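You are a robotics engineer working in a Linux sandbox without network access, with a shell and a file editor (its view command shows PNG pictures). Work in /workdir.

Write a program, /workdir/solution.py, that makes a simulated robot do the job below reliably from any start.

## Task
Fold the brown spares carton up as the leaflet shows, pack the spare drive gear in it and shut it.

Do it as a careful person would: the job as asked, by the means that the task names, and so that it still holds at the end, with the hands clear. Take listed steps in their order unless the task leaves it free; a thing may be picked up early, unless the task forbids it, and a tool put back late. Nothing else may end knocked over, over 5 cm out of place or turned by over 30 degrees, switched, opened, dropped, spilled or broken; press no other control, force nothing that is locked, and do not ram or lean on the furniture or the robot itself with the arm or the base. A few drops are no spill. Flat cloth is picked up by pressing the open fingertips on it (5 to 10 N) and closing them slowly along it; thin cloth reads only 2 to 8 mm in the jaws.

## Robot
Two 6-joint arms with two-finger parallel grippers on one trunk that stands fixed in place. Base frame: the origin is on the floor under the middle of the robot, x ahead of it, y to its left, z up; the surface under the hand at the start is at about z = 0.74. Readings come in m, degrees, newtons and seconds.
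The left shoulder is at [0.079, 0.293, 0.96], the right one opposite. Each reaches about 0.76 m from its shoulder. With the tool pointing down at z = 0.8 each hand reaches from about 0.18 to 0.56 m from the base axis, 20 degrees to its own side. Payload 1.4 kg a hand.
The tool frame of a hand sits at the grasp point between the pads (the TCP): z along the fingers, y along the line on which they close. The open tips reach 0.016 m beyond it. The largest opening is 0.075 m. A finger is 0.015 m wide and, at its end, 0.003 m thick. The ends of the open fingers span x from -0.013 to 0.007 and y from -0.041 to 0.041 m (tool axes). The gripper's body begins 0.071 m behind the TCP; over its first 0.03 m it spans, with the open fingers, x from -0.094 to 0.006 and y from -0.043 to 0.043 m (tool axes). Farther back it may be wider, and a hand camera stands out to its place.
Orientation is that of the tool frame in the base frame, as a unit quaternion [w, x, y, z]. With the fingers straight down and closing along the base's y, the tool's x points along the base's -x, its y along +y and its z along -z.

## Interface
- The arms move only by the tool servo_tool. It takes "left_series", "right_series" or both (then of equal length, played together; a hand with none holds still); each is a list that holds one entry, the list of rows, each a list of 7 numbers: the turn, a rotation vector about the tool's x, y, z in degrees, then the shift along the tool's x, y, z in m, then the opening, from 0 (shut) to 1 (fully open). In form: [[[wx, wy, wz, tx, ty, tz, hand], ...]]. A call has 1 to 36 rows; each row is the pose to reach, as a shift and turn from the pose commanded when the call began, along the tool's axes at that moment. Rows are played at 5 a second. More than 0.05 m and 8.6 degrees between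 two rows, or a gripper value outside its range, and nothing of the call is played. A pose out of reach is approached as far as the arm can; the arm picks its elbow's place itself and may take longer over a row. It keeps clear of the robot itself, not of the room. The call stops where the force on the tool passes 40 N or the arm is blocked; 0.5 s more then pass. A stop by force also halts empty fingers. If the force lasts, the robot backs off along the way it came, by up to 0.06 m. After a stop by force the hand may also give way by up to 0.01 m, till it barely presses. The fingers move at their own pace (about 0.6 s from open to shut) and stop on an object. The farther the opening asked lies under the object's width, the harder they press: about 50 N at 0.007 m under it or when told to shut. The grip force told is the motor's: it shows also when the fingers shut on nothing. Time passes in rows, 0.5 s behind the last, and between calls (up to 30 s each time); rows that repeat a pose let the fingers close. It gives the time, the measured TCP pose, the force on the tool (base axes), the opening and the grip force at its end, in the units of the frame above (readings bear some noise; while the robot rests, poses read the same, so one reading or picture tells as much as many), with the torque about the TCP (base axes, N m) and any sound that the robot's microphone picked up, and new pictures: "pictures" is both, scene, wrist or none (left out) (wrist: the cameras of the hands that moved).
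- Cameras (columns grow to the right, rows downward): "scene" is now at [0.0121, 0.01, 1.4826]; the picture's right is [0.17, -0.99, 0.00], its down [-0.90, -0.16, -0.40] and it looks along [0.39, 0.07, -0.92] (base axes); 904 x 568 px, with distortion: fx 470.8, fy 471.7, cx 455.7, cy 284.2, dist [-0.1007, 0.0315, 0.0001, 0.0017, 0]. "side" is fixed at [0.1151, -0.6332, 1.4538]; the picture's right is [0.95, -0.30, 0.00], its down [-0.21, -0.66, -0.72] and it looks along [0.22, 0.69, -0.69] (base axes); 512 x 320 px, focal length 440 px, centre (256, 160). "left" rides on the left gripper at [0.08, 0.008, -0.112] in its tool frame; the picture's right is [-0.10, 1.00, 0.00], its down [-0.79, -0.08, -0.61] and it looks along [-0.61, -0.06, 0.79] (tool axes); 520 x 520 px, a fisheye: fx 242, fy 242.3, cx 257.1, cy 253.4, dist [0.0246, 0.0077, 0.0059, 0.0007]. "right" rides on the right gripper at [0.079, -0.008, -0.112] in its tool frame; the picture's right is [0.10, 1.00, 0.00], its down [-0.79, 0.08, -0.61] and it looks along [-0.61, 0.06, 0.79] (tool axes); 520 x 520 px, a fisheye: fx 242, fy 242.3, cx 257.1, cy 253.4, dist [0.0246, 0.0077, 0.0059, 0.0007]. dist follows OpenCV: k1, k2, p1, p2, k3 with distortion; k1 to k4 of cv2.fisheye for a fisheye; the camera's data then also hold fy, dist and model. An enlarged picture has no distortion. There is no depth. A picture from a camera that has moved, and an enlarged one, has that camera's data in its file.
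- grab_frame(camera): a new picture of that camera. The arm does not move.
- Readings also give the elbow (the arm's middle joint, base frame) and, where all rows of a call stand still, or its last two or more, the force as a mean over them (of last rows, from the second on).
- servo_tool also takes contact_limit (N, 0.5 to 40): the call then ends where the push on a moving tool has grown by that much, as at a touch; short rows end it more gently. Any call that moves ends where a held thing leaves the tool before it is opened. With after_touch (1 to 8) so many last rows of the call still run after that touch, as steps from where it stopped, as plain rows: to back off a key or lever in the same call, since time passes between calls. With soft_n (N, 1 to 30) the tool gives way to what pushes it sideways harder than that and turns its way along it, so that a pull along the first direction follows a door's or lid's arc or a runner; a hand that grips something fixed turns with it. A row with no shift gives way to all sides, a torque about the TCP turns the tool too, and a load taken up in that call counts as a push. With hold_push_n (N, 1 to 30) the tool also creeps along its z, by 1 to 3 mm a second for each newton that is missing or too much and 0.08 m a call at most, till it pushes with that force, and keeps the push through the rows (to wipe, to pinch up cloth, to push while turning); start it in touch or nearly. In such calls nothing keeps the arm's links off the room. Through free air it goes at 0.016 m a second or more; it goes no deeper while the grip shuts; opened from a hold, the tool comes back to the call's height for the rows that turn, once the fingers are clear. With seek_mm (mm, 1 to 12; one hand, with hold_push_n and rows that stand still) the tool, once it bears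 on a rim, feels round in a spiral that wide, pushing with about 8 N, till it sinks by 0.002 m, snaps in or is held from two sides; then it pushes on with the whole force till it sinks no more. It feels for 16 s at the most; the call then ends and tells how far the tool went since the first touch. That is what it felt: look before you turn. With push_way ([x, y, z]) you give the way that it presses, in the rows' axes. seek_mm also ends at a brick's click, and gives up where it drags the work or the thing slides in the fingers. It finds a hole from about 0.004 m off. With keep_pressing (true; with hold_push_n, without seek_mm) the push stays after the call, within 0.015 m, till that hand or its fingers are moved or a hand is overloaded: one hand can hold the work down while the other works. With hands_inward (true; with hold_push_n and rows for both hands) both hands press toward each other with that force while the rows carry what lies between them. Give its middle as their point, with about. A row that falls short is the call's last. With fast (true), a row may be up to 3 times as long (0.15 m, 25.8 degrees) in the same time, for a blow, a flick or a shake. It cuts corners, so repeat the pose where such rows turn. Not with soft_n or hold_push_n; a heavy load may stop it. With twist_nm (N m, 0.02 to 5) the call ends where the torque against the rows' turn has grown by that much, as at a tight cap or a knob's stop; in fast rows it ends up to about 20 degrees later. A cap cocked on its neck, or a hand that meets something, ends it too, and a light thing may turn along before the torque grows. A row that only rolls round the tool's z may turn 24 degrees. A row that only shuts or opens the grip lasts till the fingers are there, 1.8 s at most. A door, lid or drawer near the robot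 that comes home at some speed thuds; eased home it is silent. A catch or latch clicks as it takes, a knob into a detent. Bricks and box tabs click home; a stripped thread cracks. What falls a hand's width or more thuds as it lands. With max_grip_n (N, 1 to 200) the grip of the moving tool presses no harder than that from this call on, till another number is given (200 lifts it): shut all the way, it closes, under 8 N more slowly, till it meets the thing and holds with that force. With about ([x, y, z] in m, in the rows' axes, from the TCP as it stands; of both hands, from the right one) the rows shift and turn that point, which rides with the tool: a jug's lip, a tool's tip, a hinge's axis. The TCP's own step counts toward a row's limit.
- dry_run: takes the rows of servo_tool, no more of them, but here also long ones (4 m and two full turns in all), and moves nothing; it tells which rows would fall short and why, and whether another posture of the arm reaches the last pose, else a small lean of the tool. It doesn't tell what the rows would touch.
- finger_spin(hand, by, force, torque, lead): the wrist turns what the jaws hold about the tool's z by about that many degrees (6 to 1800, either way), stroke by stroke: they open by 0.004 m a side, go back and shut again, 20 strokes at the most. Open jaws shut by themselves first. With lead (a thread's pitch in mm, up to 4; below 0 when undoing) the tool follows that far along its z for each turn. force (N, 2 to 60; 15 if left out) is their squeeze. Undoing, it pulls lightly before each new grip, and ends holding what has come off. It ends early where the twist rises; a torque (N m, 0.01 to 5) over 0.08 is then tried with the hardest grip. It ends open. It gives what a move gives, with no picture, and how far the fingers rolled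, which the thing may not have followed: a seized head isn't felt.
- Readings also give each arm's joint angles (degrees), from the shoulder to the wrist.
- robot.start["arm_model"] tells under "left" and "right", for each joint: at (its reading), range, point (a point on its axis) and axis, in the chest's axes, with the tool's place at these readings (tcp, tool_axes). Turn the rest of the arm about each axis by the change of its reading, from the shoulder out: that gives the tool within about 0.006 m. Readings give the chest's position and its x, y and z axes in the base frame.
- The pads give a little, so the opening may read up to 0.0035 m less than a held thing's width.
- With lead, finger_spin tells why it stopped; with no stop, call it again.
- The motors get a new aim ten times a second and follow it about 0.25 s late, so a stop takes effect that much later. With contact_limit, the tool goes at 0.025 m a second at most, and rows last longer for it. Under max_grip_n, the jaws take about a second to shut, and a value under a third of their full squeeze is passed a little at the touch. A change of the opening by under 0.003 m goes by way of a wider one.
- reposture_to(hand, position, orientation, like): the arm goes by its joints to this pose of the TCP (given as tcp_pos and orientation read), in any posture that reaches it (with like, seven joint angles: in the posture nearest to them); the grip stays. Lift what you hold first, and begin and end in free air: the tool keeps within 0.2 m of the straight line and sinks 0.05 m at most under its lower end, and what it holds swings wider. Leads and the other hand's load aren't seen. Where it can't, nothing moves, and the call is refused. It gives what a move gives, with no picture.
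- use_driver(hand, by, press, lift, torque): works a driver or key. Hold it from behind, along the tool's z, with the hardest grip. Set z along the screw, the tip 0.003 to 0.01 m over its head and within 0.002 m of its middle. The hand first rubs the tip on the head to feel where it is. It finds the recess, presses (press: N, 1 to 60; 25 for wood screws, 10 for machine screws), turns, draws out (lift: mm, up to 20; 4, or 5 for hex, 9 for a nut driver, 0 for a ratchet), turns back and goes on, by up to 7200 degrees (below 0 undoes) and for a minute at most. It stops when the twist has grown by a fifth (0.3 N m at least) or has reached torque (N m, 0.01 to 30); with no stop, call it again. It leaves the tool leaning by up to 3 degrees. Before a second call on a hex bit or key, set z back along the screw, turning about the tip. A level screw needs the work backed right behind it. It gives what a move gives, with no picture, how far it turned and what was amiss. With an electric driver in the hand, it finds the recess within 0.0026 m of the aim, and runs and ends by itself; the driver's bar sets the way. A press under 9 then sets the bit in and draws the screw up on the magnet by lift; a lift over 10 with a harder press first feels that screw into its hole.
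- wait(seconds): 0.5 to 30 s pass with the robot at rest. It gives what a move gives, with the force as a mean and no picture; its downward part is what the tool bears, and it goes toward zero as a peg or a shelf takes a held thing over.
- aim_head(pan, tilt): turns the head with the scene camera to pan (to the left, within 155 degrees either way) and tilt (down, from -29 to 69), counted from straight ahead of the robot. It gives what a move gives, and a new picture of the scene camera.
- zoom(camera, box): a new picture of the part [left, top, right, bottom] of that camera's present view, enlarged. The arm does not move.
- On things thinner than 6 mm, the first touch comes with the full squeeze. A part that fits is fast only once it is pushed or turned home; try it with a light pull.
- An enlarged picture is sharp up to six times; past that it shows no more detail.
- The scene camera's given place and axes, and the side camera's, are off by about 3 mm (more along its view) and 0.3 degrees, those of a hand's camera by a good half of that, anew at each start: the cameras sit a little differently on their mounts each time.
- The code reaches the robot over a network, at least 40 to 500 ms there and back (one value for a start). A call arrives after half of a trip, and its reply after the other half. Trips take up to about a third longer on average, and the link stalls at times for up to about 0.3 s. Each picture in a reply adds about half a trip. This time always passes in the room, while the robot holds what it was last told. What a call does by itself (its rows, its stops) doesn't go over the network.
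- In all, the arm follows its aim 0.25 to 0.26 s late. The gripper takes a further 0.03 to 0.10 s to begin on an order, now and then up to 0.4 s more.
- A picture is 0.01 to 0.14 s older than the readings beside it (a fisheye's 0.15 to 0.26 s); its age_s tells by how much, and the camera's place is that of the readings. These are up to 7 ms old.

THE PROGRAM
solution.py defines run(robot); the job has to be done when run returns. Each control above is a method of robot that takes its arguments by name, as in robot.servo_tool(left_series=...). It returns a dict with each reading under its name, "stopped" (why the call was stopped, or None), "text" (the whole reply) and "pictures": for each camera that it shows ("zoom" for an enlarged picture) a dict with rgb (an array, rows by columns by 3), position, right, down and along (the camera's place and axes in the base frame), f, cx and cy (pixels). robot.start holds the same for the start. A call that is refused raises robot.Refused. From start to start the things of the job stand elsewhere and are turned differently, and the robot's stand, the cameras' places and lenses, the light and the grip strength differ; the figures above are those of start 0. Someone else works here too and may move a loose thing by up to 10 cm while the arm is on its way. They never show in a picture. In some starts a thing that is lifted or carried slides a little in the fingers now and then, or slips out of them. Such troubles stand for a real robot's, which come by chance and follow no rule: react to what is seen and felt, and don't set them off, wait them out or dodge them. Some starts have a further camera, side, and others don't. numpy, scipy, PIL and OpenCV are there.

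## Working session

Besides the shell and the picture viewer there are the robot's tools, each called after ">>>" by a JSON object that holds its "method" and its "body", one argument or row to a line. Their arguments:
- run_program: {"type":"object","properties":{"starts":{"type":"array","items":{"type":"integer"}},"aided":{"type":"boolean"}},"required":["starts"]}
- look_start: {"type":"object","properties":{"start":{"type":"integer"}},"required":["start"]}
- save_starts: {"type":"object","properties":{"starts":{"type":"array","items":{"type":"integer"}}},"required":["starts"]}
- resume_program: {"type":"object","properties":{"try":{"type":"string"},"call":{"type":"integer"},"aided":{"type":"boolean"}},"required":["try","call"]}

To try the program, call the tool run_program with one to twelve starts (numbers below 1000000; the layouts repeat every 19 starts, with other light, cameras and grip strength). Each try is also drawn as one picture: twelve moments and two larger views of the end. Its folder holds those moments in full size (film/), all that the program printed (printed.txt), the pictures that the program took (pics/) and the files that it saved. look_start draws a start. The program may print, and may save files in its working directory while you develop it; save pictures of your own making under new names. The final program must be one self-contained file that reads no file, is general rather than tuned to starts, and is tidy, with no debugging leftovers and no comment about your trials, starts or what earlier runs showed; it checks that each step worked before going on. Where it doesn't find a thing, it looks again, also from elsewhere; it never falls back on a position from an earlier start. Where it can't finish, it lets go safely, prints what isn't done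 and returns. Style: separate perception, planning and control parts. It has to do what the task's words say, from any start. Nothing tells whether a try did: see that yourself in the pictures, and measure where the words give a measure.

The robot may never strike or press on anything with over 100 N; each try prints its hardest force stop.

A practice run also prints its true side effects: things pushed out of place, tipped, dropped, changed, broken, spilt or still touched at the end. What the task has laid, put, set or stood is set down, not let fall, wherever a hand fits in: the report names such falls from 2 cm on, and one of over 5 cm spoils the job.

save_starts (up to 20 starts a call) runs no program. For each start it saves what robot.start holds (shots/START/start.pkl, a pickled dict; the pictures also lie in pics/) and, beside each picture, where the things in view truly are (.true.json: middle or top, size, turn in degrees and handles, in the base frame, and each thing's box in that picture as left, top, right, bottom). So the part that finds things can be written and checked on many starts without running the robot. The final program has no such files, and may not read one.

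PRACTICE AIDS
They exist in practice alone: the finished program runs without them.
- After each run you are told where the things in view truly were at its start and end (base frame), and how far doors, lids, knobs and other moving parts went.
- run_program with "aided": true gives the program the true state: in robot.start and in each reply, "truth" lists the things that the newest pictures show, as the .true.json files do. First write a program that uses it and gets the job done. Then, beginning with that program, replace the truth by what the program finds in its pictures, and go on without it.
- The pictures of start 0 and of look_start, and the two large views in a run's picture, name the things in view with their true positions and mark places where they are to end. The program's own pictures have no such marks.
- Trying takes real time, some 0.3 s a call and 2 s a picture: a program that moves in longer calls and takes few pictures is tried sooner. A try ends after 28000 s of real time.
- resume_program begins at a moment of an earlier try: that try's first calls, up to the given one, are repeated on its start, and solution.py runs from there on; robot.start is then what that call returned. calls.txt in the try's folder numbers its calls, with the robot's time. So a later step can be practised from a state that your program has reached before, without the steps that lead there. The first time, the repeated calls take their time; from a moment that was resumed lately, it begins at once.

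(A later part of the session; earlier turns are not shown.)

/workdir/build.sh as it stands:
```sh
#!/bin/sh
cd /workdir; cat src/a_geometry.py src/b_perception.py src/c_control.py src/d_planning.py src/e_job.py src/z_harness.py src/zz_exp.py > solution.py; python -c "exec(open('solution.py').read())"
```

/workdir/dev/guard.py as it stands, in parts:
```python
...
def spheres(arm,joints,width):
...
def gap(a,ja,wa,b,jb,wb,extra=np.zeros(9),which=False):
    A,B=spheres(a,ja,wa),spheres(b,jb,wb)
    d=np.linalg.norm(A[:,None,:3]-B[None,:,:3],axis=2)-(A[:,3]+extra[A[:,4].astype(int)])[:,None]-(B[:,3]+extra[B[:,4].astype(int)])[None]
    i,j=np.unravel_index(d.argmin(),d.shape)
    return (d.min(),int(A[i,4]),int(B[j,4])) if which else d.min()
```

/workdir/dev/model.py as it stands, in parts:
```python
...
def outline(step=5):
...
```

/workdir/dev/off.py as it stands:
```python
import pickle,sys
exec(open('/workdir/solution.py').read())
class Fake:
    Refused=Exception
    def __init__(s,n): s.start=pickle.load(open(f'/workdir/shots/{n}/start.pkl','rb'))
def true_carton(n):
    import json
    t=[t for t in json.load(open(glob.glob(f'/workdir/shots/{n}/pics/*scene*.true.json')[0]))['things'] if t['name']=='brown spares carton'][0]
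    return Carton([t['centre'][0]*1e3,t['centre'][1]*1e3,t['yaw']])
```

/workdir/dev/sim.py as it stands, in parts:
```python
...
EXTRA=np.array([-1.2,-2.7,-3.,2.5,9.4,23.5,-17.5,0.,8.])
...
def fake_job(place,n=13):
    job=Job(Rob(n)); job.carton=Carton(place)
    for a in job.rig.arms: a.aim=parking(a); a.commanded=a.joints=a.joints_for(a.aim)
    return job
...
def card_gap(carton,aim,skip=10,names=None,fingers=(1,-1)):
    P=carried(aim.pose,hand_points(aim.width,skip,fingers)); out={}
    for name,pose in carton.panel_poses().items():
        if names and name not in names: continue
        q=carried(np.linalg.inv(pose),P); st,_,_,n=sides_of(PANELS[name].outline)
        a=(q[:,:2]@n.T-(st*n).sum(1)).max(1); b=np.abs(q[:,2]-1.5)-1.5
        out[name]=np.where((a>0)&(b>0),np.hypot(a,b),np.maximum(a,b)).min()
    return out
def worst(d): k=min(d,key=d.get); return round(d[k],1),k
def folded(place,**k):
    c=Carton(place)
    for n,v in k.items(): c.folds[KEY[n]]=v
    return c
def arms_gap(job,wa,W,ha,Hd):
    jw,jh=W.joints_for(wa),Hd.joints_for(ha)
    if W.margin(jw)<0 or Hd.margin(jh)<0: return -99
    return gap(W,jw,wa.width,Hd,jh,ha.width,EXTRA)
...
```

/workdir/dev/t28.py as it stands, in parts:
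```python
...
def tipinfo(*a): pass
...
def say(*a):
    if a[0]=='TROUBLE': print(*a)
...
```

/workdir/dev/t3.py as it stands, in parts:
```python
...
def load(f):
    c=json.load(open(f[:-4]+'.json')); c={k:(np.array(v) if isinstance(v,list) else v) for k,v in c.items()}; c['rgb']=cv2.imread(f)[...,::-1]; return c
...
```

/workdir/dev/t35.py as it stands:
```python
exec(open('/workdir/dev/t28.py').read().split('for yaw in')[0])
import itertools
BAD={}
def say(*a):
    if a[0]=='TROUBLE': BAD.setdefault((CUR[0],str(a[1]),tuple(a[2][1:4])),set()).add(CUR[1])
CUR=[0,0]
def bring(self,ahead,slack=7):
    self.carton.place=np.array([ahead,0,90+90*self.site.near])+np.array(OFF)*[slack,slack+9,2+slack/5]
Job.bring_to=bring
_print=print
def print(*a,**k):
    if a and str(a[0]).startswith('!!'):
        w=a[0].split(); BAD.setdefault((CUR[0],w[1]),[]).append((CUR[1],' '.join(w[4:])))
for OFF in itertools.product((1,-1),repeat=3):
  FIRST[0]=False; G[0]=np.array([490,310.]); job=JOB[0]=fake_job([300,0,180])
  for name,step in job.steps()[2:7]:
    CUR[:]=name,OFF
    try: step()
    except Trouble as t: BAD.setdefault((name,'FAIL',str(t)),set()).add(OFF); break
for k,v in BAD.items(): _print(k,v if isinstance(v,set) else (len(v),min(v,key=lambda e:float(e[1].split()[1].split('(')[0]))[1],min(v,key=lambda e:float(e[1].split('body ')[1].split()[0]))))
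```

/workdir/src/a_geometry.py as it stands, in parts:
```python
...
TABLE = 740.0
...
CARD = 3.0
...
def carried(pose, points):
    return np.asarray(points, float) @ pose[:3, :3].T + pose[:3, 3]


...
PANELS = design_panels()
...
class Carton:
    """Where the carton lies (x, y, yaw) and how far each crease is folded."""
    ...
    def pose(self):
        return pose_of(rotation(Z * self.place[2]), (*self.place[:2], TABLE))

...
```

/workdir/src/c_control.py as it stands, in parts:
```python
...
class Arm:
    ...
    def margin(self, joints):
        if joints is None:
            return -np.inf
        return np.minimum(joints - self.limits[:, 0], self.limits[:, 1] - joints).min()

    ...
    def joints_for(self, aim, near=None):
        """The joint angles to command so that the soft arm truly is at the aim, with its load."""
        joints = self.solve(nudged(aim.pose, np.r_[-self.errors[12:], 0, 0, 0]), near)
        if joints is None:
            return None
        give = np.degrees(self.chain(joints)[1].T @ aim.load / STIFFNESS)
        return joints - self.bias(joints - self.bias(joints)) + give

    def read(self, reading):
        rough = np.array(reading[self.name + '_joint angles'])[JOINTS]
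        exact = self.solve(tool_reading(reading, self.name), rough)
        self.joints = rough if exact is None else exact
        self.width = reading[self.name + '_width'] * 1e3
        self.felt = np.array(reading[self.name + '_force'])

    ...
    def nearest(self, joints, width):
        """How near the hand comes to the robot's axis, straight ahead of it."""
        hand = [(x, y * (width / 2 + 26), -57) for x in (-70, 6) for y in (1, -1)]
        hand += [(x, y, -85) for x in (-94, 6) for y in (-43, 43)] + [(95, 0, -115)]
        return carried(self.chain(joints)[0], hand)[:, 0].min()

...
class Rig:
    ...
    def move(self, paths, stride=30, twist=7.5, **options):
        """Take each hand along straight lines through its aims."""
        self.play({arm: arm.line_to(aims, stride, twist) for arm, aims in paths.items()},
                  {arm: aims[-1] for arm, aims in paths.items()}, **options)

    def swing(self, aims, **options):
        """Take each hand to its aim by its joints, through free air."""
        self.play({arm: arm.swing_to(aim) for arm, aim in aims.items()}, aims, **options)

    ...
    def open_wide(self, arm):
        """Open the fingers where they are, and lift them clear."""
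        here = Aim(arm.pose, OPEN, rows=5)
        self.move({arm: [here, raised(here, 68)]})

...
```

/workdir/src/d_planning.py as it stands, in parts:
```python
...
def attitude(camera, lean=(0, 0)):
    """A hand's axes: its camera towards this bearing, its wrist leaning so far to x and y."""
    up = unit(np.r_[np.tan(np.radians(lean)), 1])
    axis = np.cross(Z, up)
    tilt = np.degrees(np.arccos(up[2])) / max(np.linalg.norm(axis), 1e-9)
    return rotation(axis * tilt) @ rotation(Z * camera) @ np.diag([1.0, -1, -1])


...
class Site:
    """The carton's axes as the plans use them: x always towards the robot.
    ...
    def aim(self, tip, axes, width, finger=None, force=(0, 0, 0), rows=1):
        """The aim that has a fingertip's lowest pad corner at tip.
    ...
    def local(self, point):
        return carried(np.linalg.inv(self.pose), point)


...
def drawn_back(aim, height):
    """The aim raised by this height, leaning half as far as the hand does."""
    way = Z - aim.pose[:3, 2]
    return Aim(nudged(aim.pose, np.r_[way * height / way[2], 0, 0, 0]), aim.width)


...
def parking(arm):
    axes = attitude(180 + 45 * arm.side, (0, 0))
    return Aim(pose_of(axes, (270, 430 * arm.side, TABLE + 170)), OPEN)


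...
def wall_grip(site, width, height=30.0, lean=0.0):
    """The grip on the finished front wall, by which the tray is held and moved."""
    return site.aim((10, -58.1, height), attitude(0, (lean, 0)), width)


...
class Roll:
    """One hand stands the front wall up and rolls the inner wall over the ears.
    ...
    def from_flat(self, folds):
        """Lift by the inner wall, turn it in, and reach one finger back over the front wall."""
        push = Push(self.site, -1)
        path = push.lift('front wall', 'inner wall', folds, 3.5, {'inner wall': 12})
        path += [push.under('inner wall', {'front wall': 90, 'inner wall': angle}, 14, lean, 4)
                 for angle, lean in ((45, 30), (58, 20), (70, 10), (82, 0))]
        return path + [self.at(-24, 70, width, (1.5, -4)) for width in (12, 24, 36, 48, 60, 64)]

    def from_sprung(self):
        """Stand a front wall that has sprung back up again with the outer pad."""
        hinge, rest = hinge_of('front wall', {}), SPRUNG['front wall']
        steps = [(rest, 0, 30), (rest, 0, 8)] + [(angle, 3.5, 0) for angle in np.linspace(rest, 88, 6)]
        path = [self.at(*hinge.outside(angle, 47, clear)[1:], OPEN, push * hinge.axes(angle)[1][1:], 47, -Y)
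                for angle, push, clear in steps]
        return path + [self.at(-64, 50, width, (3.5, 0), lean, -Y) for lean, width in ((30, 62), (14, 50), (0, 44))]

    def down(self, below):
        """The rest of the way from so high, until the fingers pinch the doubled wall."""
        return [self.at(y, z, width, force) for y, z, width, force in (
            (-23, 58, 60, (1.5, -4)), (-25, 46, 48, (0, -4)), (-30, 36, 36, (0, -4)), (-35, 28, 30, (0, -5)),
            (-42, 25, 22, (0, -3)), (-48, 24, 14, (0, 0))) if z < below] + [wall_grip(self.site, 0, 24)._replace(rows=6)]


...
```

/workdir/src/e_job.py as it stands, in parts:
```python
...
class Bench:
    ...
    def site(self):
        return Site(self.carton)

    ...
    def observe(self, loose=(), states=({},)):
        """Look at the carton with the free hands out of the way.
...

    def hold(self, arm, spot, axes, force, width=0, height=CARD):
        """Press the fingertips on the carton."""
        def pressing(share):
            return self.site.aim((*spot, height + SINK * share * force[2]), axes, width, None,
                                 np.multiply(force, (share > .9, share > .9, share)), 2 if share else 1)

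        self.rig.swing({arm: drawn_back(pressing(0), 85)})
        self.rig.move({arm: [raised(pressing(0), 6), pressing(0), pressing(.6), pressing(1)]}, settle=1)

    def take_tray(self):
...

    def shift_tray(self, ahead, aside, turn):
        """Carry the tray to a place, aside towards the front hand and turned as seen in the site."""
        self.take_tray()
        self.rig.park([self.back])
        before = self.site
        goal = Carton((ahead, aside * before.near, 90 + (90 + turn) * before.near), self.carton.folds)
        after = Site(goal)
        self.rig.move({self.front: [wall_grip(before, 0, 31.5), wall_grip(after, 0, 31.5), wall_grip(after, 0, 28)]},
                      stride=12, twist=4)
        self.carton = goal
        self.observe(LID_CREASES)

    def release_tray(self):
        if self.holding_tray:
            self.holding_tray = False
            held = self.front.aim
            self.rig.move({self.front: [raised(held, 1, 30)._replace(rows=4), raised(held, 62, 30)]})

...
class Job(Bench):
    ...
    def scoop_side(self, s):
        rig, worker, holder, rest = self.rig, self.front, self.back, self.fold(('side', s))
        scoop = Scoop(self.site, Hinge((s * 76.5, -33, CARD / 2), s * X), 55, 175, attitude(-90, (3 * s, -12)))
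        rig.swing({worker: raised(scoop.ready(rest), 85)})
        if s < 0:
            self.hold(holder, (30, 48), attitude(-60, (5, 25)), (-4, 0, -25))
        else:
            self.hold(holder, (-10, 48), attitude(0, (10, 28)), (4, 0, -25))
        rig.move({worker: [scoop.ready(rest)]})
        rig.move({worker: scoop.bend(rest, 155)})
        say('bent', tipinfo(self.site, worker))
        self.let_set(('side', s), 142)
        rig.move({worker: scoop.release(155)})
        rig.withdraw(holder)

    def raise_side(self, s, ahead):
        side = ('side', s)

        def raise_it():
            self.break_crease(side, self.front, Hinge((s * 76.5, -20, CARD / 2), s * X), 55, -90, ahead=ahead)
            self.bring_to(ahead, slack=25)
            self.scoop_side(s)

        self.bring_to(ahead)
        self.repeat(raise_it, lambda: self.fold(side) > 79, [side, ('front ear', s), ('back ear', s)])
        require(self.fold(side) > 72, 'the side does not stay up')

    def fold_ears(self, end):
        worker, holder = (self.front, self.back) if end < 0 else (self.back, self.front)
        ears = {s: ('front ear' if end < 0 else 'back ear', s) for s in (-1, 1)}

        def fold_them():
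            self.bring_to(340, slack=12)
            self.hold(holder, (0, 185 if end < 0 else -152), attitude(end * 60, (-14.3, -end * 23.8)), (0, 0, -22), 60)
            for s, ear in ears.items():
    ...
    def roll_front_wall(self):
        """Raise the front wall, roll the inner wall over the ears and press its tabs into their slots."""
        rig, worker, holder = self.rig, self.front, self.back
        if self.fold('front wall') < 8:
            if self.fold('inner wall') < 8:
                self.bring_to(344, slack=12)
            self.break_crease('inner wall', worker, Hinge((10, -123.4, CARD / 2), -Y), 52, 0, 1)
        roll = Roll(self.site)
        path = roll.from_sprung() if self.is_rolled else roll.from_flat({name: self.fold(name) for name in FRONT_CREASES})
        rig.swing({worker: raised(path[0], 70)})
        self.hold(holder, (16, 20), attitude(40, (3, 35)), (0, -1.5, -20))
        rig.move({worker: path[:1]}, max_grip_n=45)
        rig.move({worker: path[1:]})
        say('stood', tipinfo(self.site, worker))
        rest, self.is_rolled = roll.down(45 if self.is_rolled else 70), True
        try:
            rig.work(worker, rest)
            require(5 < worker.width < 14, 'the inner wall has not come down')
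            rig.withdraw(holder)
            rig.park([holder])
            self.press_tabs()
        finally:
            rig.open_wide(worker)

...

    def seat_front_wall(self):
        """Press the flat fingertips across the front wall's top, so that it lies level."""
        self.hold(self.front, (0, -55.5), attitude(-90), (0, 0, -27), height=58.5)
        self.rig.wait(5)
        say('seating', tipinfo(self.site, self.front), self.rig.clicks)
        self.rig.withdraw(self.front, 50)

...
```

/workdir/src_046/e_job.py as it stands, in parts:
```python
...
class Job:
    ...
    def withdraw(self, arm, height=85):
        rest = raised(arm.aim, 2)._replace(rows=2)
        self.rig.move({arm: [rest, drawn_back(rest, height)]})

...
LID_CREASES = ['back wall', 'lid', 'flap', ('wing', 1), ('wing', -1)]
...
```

```bash
cd /workdir; cat > dev/t36.py <<'E'
exec(open('/workdir/dev/sim.py').read())
import itertools
res=[]
job=fake_job([340,0,180]); W,P=job.front,job.back
print(P.limits)
park=P.joints_for(parking(P))
for Xc,Yc,turn in itertools.product((335,350,365),(0,-35,-70),(0,-12,12,-24,24)):
  job.carton=Carton([Xc,Yc,180+turn]); site=job.site
  pts=np.concatenate([carried(site.pose,np.c_[PANELS[n].outline,0*PANELS[n].outline[:,0]]) for n in ('floor','lid','flap',('wing',1),('wing',-1))])
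  for xw,lw in ((10,25),(10,32),(25,30)):
    wa=site.aim((xw,-58.1,20),attitude(0,(lw,0)),0)._replace(width=8.5); jw=W.joints_for(wa)
    if W.margin(jw)<10: continue
    for xp,lp in ((-52,0),(-52,-8),(-45,-15)):
      g=[];m=[];far=0
      for f,h in ((28,0),(0,0),(0,50)):
        pa=site.aim((xp,-56,60),attitude(90,(lp,0)),0,None,(0,0,-f))
        if h: pa=drawn_back(pa,h)
        j=P.joints_for(pa)
        if P.margin(j)<0: g=None;break
        g.append(gap(W,jw,8.5,P,j,0,EXTRA)); m.append(min(P.margin(j),j[2]-25))
        S=spheres(P,j,0); S=S[S[:,4]<5]; far=max(far,(S[:,0]+S[:,3]-np.maximum(S[:,2]-TABLE,0)*.25).max())
      if g is None: continue
      sw=min(gap(W,jw,8.5,P,q,0,EXTRA) for q in np.linspace(park,j,10))
      res.append((min(min(g),sw,min(m)*1.5,W.nearest(jw,8)-155,470-far+10,pts[:,0].min()-145),Xc,Yc,turn,xw,lw,xp,lp,np.round(g),round(sw),np.round(m),round(W.nearest(jw,8)),round(W.margin(jw)),round(far),round(pts[:,0].min())))
res.sort(key=lambda r:-r[0])
for r in res[:25]: print(round(r[0]),*r[1:])
print()
for r in [r for r in res if r[3]==0][:8]: print(round(r[0]),*r[1:])
E
time python dev/t36.py
```

```text
[[-148.  173.]
 [ -88.  118.]
 [   2.  175.]
 [ -88.   88.]
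 [   2.  178.]
 [-118.  118.]]
10 335 -70 -12 25 30 -52 -8 [18. 17. 32.] 32 [22. 17.  7.] 183 59 441 176
9 335 -70 0 25 30 -52 -8 [18. 17. 34.] 34 [21. 17.  6.] 167 62 415 216
7 335 -70 -12 10 32 -52 -8 [ 8.  7. 23.] 23 [22. 17.  7.] 195 60 441 176
7 335 -70 0 10 32 -52 -8 [ 8.  7. 23.] 23 [21. 17.  6.] 180 62 415 216
3 350 -70 -24 10 32 -52 -8 [ 8.  7. 16.] 16 [20. 16.  4.] 232 62 477 159
3 350 -70 -24 25 30 -52 -8 [18. 17. 24.] 24 [20. 16.  4.] 220 60 477 159
3 350 -70 -12 10 32 -52 -8 [ 8.  7. 23.] 23 [18. 14.  2.] 210 62 456 191
3 350 -70 -12 25 30 -52 -8 [18. 17. 31.] 31 [18. 14.  2.] 198 61 456 191
2 350 -70 0 10 32 -52 -8 [ 8.  7. 23.] 23 [18. 13.  1.] 195 63 431 231
2 350 -70 0 25 30 -52 -8 [18. 17. 34.] 34 [18. 13.  1.] 182 64 431 231
1 335 -70 12 25 30 -52 -8 [ 1.  9. 29.] 29 [22. 18.  7.] 159 49 399 247
0 350 -35 -24 25 30 -52 0 [0. 3. 6.] 6 [21. 18.  6.] 220 53 459 159
0 365 -70 -24 25 30 -52 0 [-0.  3.  7.] 7 [24. 21. 11.] 235 63 474 174
0 350 -35 -12 25 30 -52 0 [-0.  3. 12.] 12 [21. 18.  7.] 198 53 436 191
0 350 -70 -24 25 30 -52 0 [-0.  3.  7.] 7 [27. 24. 15.] 220 60 458 159
-1 335 -35 -12 25 30 -52 0 [-1.  3. 13.] 13 [24. 21. 11.] 183 51 421 176
-1 365 -35 0 25 30 -52 0 [-1.  3. 20.] 20 [18. 15.  3.] 197 58 425 246
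-1 365 -70 -12 25 30 -52 0 [-1.  3. 13.] 13 [25. 22. 12.] 213 63 451 206
-1 350 -35 0 25 30 -52 0 [-1.  3. 21.] 21 [22. 19.  9.] 182 55 409 231
-1 350 -70 -12 25 30 -52 0 [-1.  3. 14.] 14 [28. 25. 15.] 198 61 436 191
-1 335 -70 -12 25 30 -52 0 [-1.  3. 15.] 15 [30. 27. 18.] 183 59 420 176
-1 335 -35 0 25 30 -52 0 [-1.  3. 22.] 22 [25. 22. 12.] 167 53 394 216
-1 335 -35 -24 25 30 -52 0 [0. 3. 7.] 7 [24. 21. 11.] 205 50 444 144
-1 335 -70 -24 10 25 -45 -15 [ 3. -0.  3.] 3 [19. 13.  1.] 225 67 472 144
-1 335 -70 -24 10 32 -52 -8 [ 8.  7. 17.] 17 [24. 19.  9.] 217 59 462 144

9 335 -70 0 25 30 -52 -8 [18. 17. 34.] 34 [21. 17.  6.] 167 62 415 216
7 335 -70 0 10 32 -52 -8 [ 8.  7. 23.] 23 [21. 17.  6.] 180 62 415 216
2 350 -70 0 10 32 -52 -8 [ 8.  7. 23.] 23 [18. 13.  1.] 195 63 431 231
2 350 -70 0 25 30 -52 -8 [18. 17. 34.] 34 [18. 13.  1.] 182 64 431 231
-1 365 -35 0 25 30 -52 0 [-1.  3. 20.] 20 [18. 15.  3.] 197 58 425 246
-1 350 -35 0 25 30 -52 0 [-1.  3. 21.] 21 [22. 19.  9.] 182 55 409 231
-1 335 -35 0 25 30 -52 0 [-1.  3. 22.] 22 [25. 22. 12.] 167 53 394 216
-2 365 -70 0 25 30 -52 0 [-2.  3. 22.] 22 [26. 23. 14.] 197 64 424 246
real	0m5.795s
user	0m5.856s
sys	0m0.064s
```

```bash
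cd /workdir; cat > dev/t36.py <<'E'
exec(open('/workdir/dev/sim.py').read())
import itertools
res=[]
job=fake_job([340,0,180]); W,P=job.front,job.back
park=P.joints_for(parking(P))
for Xc,Yc,turn in itertools.product((335,350,365),(0,-35,-70),(0,-12,-24)):
  job.carton=Carton([Xc,Yc,180+turn]); site=job.site
  pts=np.concatenate([carried(site.pose,np.c_[PANELS[n].outline,0*PANELS[n].outline[:,0]]) for n in ('floor','lid','flap',('wing',1),('wing',-1))])
  for xw,lw in ((10,32),(10,42),(22,32),(22,40)):
    wa=site.aim((xw,-58.1,22),attitude(0,(lw,0)),0)._replace(width=8.5); jw=W.joints_for(wa)
    if W.margin(jw)<10: continue
    for xp,lp,ly,cam in itertools.product((-55,),(0,-6),(0,6),(60,75,90,110)):
      g=[];m=[];far=0
      for f,h in ((28,0),(0,0),(0,35)):
        pa=site.aim((xp,-56,60),attitude(cam,(lp,ly)),0,None,(0,0,-f))
        if h: pa=drawn_back(pa,h)
        j=P.joints_for(pa)
        if P.margin(j)<0: g=None;break
        g.append(gap(W,jw,8.5,P,j,0,EXTRA)); m.append(min(P.margin(j),j[2]-25))
        S=spheres(P,j,0); S=S[S[:,4]<5]; far=max(far,(S[:,0]+S[:,3]-np.maximum(S[:,2]-TABLE,0)*.25).max())
      if g is None: continue
      sw=min(gap(W,jw,8.5,P,q,0,EXTRA) for q in np.linspace(park,j,10))
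      res.append((min(min(g),sw,min(m)*1.5,W.nearest(jw,8)-155,470-far+10,pts[:,0].min()-145),Xc,Yc,turn,xw,lw,xp,lp,ly,cam,np.round(g),round(sw),np.round(m),round(W.nearest(jw,8)),round(W.margin(jw)),round(far),round(pts[:,0].min())))
res.sort(key=lambda r:-r[0])
for r in res[:25]: print(round(r[0]),*r[1:])
print()
for r in [r for r in res if r[3]==0][:8]: print(round(r[0]),*r[1:])
print()
for r in [r for r in res if r[8]==0][:8]: print(round(r[0]),*r[1:])
E
time python dev/t36.py; python -c "
import json;d=json.load(open('/workdir/shots/0/pics/000_scene.true.json'));print(str(d)[:600])"
```

```text
27 350 -70 0 10 42 -55 0 6 60 [27. 28. 43.] 43 [31. 29. 23.] 186 53 450 231
27 350 -70 -12 22 40 -55 -6 6 90 [34. 34. 49.] 49 [27. 25. 18.] 191 52 449 191
27 350 -70 -12 10 42 -55 -6 6 90 [27. 27. 44.] 44 [27. 25. 18.] 202 53 449 191
27 350 -70 -12 22 40 -55 0 6 75 [27. 29. 43.] 43 [33. 31. 25.] 191 52 453 191
26 335 -70 -12 10 42 -55 -6 6 75 [34. 32. 48.] 48 [30. 26. 20.] 187 51 454 176
26 335 -70 -12 10 42 -55 -6 6 90 [26. 27. 44.] 44 [30. 28. 21.] 187 51 434 176
26 335 -70 -12 10 42 -55 0 6 60 [28. 28. 43.] 43 [35. 33. 27.] 187 51 454 176
26 365 -70 0 22 40 -55 0 6 75 [26. 29. 43.] 43 [29. 28. 21.] 191 55 446 246
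26 350 -35 -12 22 40 -55 0 6 75 [27. 29. 43.] 43 [27. 25. 19.] 191 44 454 191
25 335 -35 -12 10 42 -55 0 6 60 [28. 28. 43.] 43 [30. 28. 21.] 187 43 455 176
25 350 -70 0 10 42 -55 -6 6 90 [26. 27. 44.] 44 [26. 23. 16.] 186 53 426 231
25 350 -35 0 10 42 -55 0 6 60 [28. 28. 43.] 43 [25. 23. 16.] 186 49 451 231
24 350 -70 0 10 42 -55 0 0 60 [26. 25. 39.] 39 [26. 22. 16.] 186 53 450 231
24 335 -70 -12 10 42 -55 0 0 60 [26. 25. 39.] 39 [29. 25. 18.] 187 51 456 176
23 335 -35 -12 10 42 -55 -6 6 90 [27. 27. 44.] 44 [25. 22. 16.] 187 43 434 176
23 350 -70 -12 22 40 -55 0 0 75 [26. 27. 41.] 41 [26. 23. 16.] 191 52 457 191
22 335 -70 -12 22 32 -55 -6 6 75 [23. 22. 37.] 37 [30. 26. 20.] 184 57 454 176
21 335 -70 -12 22 40 -55 0 0 60 [33. 32. 45.] 45 [29. 25. 18.] 176 50 456 176
21 335 -70 -12 22 40 -55 0 0 75 [26. 27. 41.] 41 [29. 26. 19.] 176 50 442 176
21 335 -70 -12 22 40 -55 0 6 60 [35. 35. 49.] 49 [35. 33. 27.] 176 50 454 176
21 335 -70 -12 22 40 -55 0 6 75 [26. 29. 43.] 43 [35. 33. 27.] 176 50 438 176
21 335 -70 -12 22 40 -55 -6 6 75 [41. 39. 54.] 54 [30. 26. 20.] 176 50 454 176
21 335 -70 -12 22 40 -55 -6 6 90 [34. 34. 49.] 49 [30. 28. 21.] 176 50 434 176
21 335 -35 -12 22 40 -55 0 6 60 [36. 35. 49.] 49 [30. 28. 21.] 176 42 455 176
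21 335 -35 -12 22 40 -55 0 6 75 [27. 29. 43.] 43 [30. 28. 22.] 176 42 439 176

27 350 -70 0 10 42 -55 0 6 60 [27. 28. 43.] 43 [31. 29. 23.] 186 53 450 231
26 365 -70 0 22 40 -55 0 6 75 [26. 29. 43.] 43 [29. 28. 21.] 191 55 446 246
25 350 -70 0 10 42 -55 -6 6 90 [26. 27. 44.] 44 [26. 23. 16.] 186 53 426 231
25 350 -35 0 10 42 -55 0 6 60 [28. 28. 43.] 43 [25. 23. 16.] 186 49 451 231
24 350 -70 0 10 42 -55 0 0 60 [26. 25. 39.] 39 [26. 22. 16.] 186 53 450 231
21 350 -70 0 10 42 -55 -6 6 75 [34. 32. 48.] 48 [25. 21. 14.] 186 53 447 231
21 350 -70 0 22 32 -55 -6 6 75 [23. 22. 37.] 37 [25. 21. 14.] 183 62 447 231
21 365 -35 0 22 40 -55 0 6 75 [27. 29. 43.] 43 [22. 21. 14.] 191 51 447 246

24 350 -70 0 10 42 -55 0 0 60 [26. 25. 39.] 39 [26. 22. 16.] 186 53 450 231
24 335 -70 -12 10 42 -55 0 0 60 [26. 25. 39.] 39 [29. 25. 18.] 187 51 456 176
23 350 -70 -12 22 40 -55 0 0 75 [26. 27. 41.] 41 [26. 23. 16.] 191 52 457 191
21 335 -70 -12 22 40 -55 0 0 60 [33. 32. 45.] 45 [29. 25. 18.] 176 50 456 176
21 335 -70 -12 22 40 -55 0 0 75 [26. 27. 41.] 41 [29. 26. 19.] 176 50 442 176
21 365 -70 -12 22 40 -55 0 0 90 [21. 23. 38.] 38 [24. 21. 14.] 206 54 454 206
21 350 -70 -12 22 40 -55 0 0 90 [21. 23. 38.] 38 [27. 24. 18.] 191 52 439 191
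21 335 -70 -12 22 40 -55 0 0 90 [21. 23. 38.] 38 [30. 27. 21.] 176 50 423 176
{'time_s': 0.0, 'things': [{'name': 'brown spares carton', 'centre': [0.26, -0.002, 0.741], 'size': [0.153, 0.123, 0.003], 'yaw': -152.0, 'tilt': 0, 'foot_top_z': [0.74, 0.743], 'box': [440, 278, 542, 374]}, {'name': 'spare drive gear', 'centre': [0.468, 0.241, 0.759], 'size': [0.059, 0.059, 0.038], 'yaw': 99.0, 'tilt': 0, 'foot_top_z': [0.74, 0.778], 'box': [359, 185, 391, 217]}, {'name': 'brown spares carton inside', 'top': [0.261, -0.004, 0.743], 'size': [0.126, 0.086], 'yaw': -152.0}, {'name': 'brown spares carton left front ear', 'centre': [0.31, 0.124, 0.741], 'handles': [[0.29, 0.139, 0
real	0m19.571s
user	0m19.639s
sys	0m0.064s
```

View /workdir/start0/pics/000_side.png

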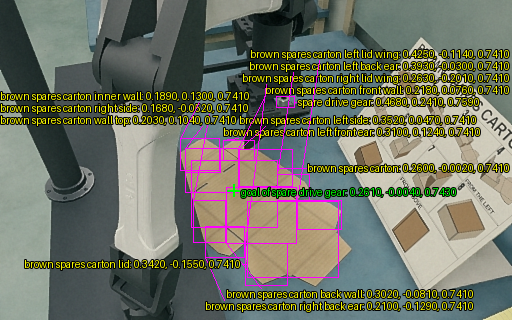

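```bash
cd /workdir; python - <<'E'
import re
p='src/e_job.py'; s=open(p).read()
old=s[s.index("    def shift_tray("):s.index("    def release_tray(")]
new='''    def carry(self, ahead, aside, turn, height):
        """Move the carton by its front wall, gripped so high: aside towards the front hand, turned as in the site."""
        self.rig.park([self.back])
        before = self.site
        goal = Carton((ahead, aside * before.near, 90 + (90 + turn) * before.near), self.carton.folds)
        path = [wall_grip(site, 0, height + lift) for site, lift in ((before, 1.5), (Site(goal), 1.5), (Site(goal), -2))]
        self.rig.move({self.front: path}, stride=12, twist=4)
        self.carton = goal

    def shift_tray(self, ahead, aside, turn):
        self.take_tray()
        self.carry(ahead, aside, turn, 30)
        self.observe(LID_CREASES)

'''
s=s.replace(old,new)
old=s[s.index("            rig.withdraw(holder)\n            rig.park([holder])\n            self.press_tabs()"):s.index("    def seat_front_wall(")]
new='''            rig.withdraw(holder)
            self.press_tabs()
        finally:
            rig.open_wide(worker)

    def press_tabs(self):
        """One hand keeps the inner wall down and leans aside, the other presses on the wall's top."""
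        rig, worker, presser, clicks = self.rig, self.front, self.back, self.rig.clicks
        self.carry(352, -48, 0, 24)
        rig.move({worker: [wall_grip(self.site, 0, 22)]}, max_grip_n=6)
        rig.move({worker: [wall_grip(self.site, 0, 19, 40)]}, settle=1)
        for inward, force in ((1, 28), (-3.5, 30), (5, 30), (1, 33)):
            wall = self.site.local(worker.pose[:3, 3])[1]
            self.hold(presser, (-53, wall + inward), attitude(62, (0, 2)), (0, 0, -force), height=59.5, above=35)
            say('pressed', round(wall, 1), tipinfo(self.site, presser), rig.clicks)
            rig.withdraw(presser, 33)
            if rig.clicks > clicks:
                break
        rig.park([presser])

'''
s=s.replace(old,new)
s=s.replace("def hold(self, arm, spot, axes, force, width=0, height=CARD):","def hold(self, arm, spot, axes, force, width=0, height=CARD, above=85):")
s=s.replace("self.rig.swing({arm: drawn_back(pressing(0), 85)})","self.rig.swing({arm: drawn_back(pressing(0), above)})")
open(p,'w').write(s)
E
./build.sh; python dev/t28.py 2>&1 | grep -v "work:" | head -60
```

```text
178 raising the far side
178 raising the near side
178 folding the front ears in
178 folding the back ears in
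178 raising the front wall and rolling it over
!! roll_front_wall:1767 rows 44 gap 13(0, 1) body 228 far 411 margin 35 l5
!! withdraw:851 rows 5 gap 19(5, 5) body 243 far 388 margin 53 r3
!! hold:1541 rows 6 gap 18(1, 1) body 355 far 449 margin 19 r4
!! withdraw:851 rows 4 gap 17(1, 1) body 355 far 446 margin 14 r4
!! roll_front_wall:1767 rows 22 gap 4(0, 1) body 242 far 412 margin 35 l4
!! withdraw:851 rows 5 gap 18(5, 1) body 257 far 402 margin 51 r3
!! hold:1541 rows 6 gap 18(1, 1) body 355 far 449 margin 19 r4
!! withdraw:851 rows 4 gap 17(1, 1) body 355 far 446 margin 14 r4
178 raising the back wall
!! lift_back_wall:1823 rows 26 gap 19(5, 0) body 242 far 425 margin 24 r4
178 folding the wings in
178 folding the flap in
!! fold_flap:1855 rows 14 gap 19(5, 6) body 231 far 390 margin 40 r5
!! fold_flap:1857 rows 12 gap 19(5, 6) body 200 far 375 margin 40 r5
178 packing the gear
178 shutting the lid
2 raising the far side
2 raising the near side
2 folding the front ears in
2 folding the back ears in
2 raising the front wall and rolling it over
!! roll_front_wall:1767 rows 44 gap 13(1, 0) body 228 far 411 margin 35 r5
!! withdraw:851 rows 5 gap 19(5, 5) body 243 far 388 margin 53 l3
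!! hold:1541 rows 6 gap 17(1, 1) body 355 far 449 margin 19 l4
!! withdraw:851 rows 4 gap 17(1, 1) body 355 far 446 margin 14 l4
2 raising the back wall
!! lift_back_wall:1823 rows 26 gap 19(0, 5) body 242 far 425 margin 24 l4
2 folding the wings in
2 folding the flap in
2 packing the gear
!! move_gear:1900 rows 36 gap 333(5, 0) body 238 far 552 margin 5 l4
2 shutting the lid
```

```bash
cd /workdir; cat > dev/t37.py <<'E'
exec(open('/workdir/dev/sim.py').read())
for place in ([352,-48,180],[340,0,180],[328,20,184],[352,-20,176]):
  job=fake_job(place); site=job.site; W,H=job.front,job.back
  c=folded(place,LS=88,RS=88,LFE=88,RFE=88,LBE=86,RBE=86)
  roll=Roll(site); P1=roll.from_sprung()+roll.down(45); P2=roll.from_flat({'front wall':0,'wall top':0,'inner wall':18})+roll.down(70)
  print(place)
  for spot,cam,lean in (((16,20),40,(3,35)),((16,22),35,(3,35)),((16,20),30,(3,37)),((14,20),20,(3,37)),((10,22),10,(3,38)),((10,26),0,(3,36)),((6,26),0,(0,36))):
    out=[]
    for f in (0,20):
      ha=site.aim((*spot,3),attitude(cam,lean),0,None,(0,-1.5*f/20,-f))
      out+=[round(min(arms_gap(job,a,W,ha,H) for a in P)) for P in (P1,P2)]
    ha=site.aim((*spot,3),attitude(cam,lean),0)
    j=H.joints_for(ha)
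    print('  ',spot,cam,lean,out,worst(card_gap(c,ha,10,[('back ear',1),('back ear',-1),('side',1),('side',-1)])),'margin',round(H.margin(j)),'near',round(H.nearest(j,0)))
E
python dev/t37.py
```

```text
[352, -48, 180]
   (16, 20) 40 (3, 35) [-3, 6, 4, 13] (np.float64(4.4), ('back ear', 1)) margin 52 near 263
   (16, 22) 35 (3, 35) [4, 13, 10, 19] (np.float64(3.6), ('back ear', 1)) margin 52 near 258
   (16, 20) 30 (3, 37) [10, 19, 16, 26] (np.float64(3.2), ('back ear', 1)) margin 51 near 254
   (14, 20) 20 (3, 37) [18, 28, 29, 37] (np.float64(-1.2), ('back ear', -1)) margin 52 near 249
   (10, 22) 10 (3, 38) [32, 43, 45, 51] (np.float64(-1.5), ('back ear', -1)) margin 53 near 249
   (10, 26) 0 (3, 36) [36, 47, 53, 56] (np.float64(-1.4), ('back ear', -1)) margin 52 near 244
   (6, 26) 0 (0, 36) [36, 46, 53, 49] (np.float64(-1.4), ('back ear', -1)) margin 54 near 251
[340, 0, 180]
   (16, 20) 40 (3, 35) [-2, 6, 6, 15] (np.float64(4.4), ('back ear', 1)) margin 54 near 251
   (16, 22) 35 (3, 35) [4, 10, 11, 21] (np.float64(3.6), ('back ear', 1)) margin 54 near 246
   (16, 20) 30 (3, 37) [11, 19, 18, 28] (np.float64(3.2), ('back ear', 1)) margin 53 near 242
   (14, 20) 20 (3, 37) [19, 26, 30, 37] (np.float64(-1.2), ('back ear', -1)) margin 54 near 237
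   (10, 22) 10 (3, 38) [32, 40, 47, 49] (np.float64(-1.5), ('back ear', -1)) margin 54 near 237
   (10, 26) 0 (3, 36) [36, 46, 55, 56] (np.float64(-1.4), ('back ear', -1)) margin 53 near 232
   (6, 26) 0 (0, 36) [37, 47, 54, 55] (np.float64(-1.4), ('back ear', -1)) margin 57 near 239
[328, 20, 184]
   (16, 20) 40 (3, 35) [-2, 5, 6, 15] (np.float64(4.4), ('back ear', 1)) margin 57 near 249
   (16, 22) 35 (3, 35) [4, 10, 11, 21] (np.float64(3.6), ('back ear', 1)) margin 56 near 244
   (16, 20) 30 (3, 37) [11, 18, 18, 28] (np.float64(3.2), ('back ear', 1)) margin 56 near 239
   (14, 20) 20 (3, 37) [19, 26, 30, 36] (np.float64(-1.2), ('back ear', -1)) margin 56 near 234
   (10, 22) 10 (3, 38) [32, 40, 47, 49] (np.float64(-1.5), ('back ear', -1)) margin 57 near 233
   (10, 26) 0 (3, 36) [36, 46, 55, 55] (np.float64(-1.4), ('back ear', -1)) margin 56 near 228
   (6, 26) 0 (0, 36) [37, 47, 54, 55] (np.float64(-1.4), ('back ear', -1)) margin 56 near 235
[352, -20, 176]
   (16, 20) 40 (3, 35) [-2, 5, 6, 15] (np.float64(4.4), ('back ear', 1)) margin 52 near 253
   (16, 22) 35 (3, 35) [4, 11, 11, 21] (np.float64(3.6), ('back ear', 1)) margin 52 near 248
   (16, 20) 30 (3, 37) [10, 19, 18, 28] (np.float64(3.2), ('back ear', 1)) margin 51 near 245
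   (14, 20) 20 (3, 37) [19, 27, 31, 37] (np.float64(-1.2), ('back ear', -1)) margin 52 near 241
   (10, 22) 10 (3, 38) [32, 41, 47, 49] (np.float64(-1.5), ('back ear', -1)) margin 52 near 241
   (10, 26) 0 (3, 36) [36, 47, 55, 55] (np.float64(-1.4), ('back ear', -1)) margin 51 near 237
   (6, 26) 0 (0, 36) [37, 47, 54, 54] (np.float64(-1.4), ('back ear', -1)) margin 54 near 245
```

```bash
cd /workdir; sed -i 's/self.hold(holder, (16, 20), attitude(40, (3, 35)), (0, -1.5, -20))/self.hold(holder, (16, 20), attitude(31, (3, 37)), (0, -1.5, -20))/' src/e_job.py; ./build.sh; python dev/t35.py 2>&1 | cut -c1-260
```

```text
('raising the front wall and rolling it over', 'hold:1541') (16, 'gap 18(1, 1) body 355 far 449 margin 19 r4', ((1, 1, 1), 'gap 18(1, 1) body 355 far 449 margin 19 r4'))
('raising the front wall and rolling it over', 'withdraw:851') (16, 'gap 17(1, 1) body 355 far 446 margin 14 r4', ((1, 1, 1), 'gap 17(1, 1) body 355 far 446 margin 14 r4'))
('raising the front wall and rolling it over', 'roll_front_wall:1767') (9, 'gap 15(0, 1) body 242 far 412 margin 35 l4', ((-1, 1, -1), 'gap 20(5, 6) body 226 far 425 margin 36 l5'))
('folding the front ears in', 'turn_panel:1694') (2, 'gap 189(1, 2) body 231 far 400 margin 4 l6', ((-1, 1, -1), 'gap 189(1, 2) body 207 far 376 margin 7 l6'))
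('folding the back ears in', 'turn_panel:1694') (2, 'gap 157(2, 1) body 231 far 400 margin 4 r6', ((-1, -1, 1), 'gap 157(2, 1) body 207 far 376 margin 7 r6'))
('raising the far side', 'pinch:1663') (2, 'gap 289(5, 0) body 206 far 505 margin -1 l3', ((1, -1, -1), 'gap 289(5, 0) body 206 far 505 margin -1 l3'))
('raising the far side', 'pinch:1674') (2, 'gap 263(5, 0) body 282 far 462 margin -1 l3', ((1, -1, -1), 'gap 263(5, 0) body 282 far 462 margin -1 l3'))
('raising the far side', '_obs:11') (2, 'gap 333(1, 0) body 188 far 507 margin 3 l4', ((1, -1, -1), 'gap 333(1, 0) body 188 far 507 margin 3 l4'))
('raising the near side', 'pinch:1674') (2, 'gap 249(5, 2) body 210 far 370 margin 6 l4', ((1, -1, -1), 'gap 249(5, 2) body 210 far 370 margin 6 l4'))
('raising the near side', 'pinch:1665') (5, 'gap 259(5, 2) body 162 far 279 margin 55 l4', ((-1, 1, -1), 'gap 311(5, 2) body 162 far 279 margin 54 l3'))
('raising the near side', 'scoop_side:1709') (2, 'gap 251(5, 2) body 165 far 381 margin 30 l4', ((-1, 1, 1), 'gap 316(5, 8) body 165 far 358 margin 30 l4'))
('raising the near side', 'scoop_side:1714') (2, 'gap 71(5, 8) body 165 far 245 margin 57 l4', ((-1, 1, 1), 'gap 72(5, 7) body 165 far 245 margin 43 l3'))
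('raising the far side', 'hold:1540') (2, 'gap 89(5, 6) body 154 far 349 margin 4 r6', ((-1, 1, -1), 'gap 89(5, 6) body 154 far 349 margin 4 r6'))
('raising the far side', 'hold:1541') (2, 'gap 49(1, 6) body 155 far 278 margin 15 r6', ((-1, 1, -1), 'gap 51(1, 6) body 154 far 278 margin 2 r6'))
('raising the far side', 'withdraw:851') (2, 'gap 34(1, 6) body 154 far 278 margin 2 r6', ((-1, 1, -1), 'gap 34(1, 6) body 154 far 278 margin 2 r6'))
```

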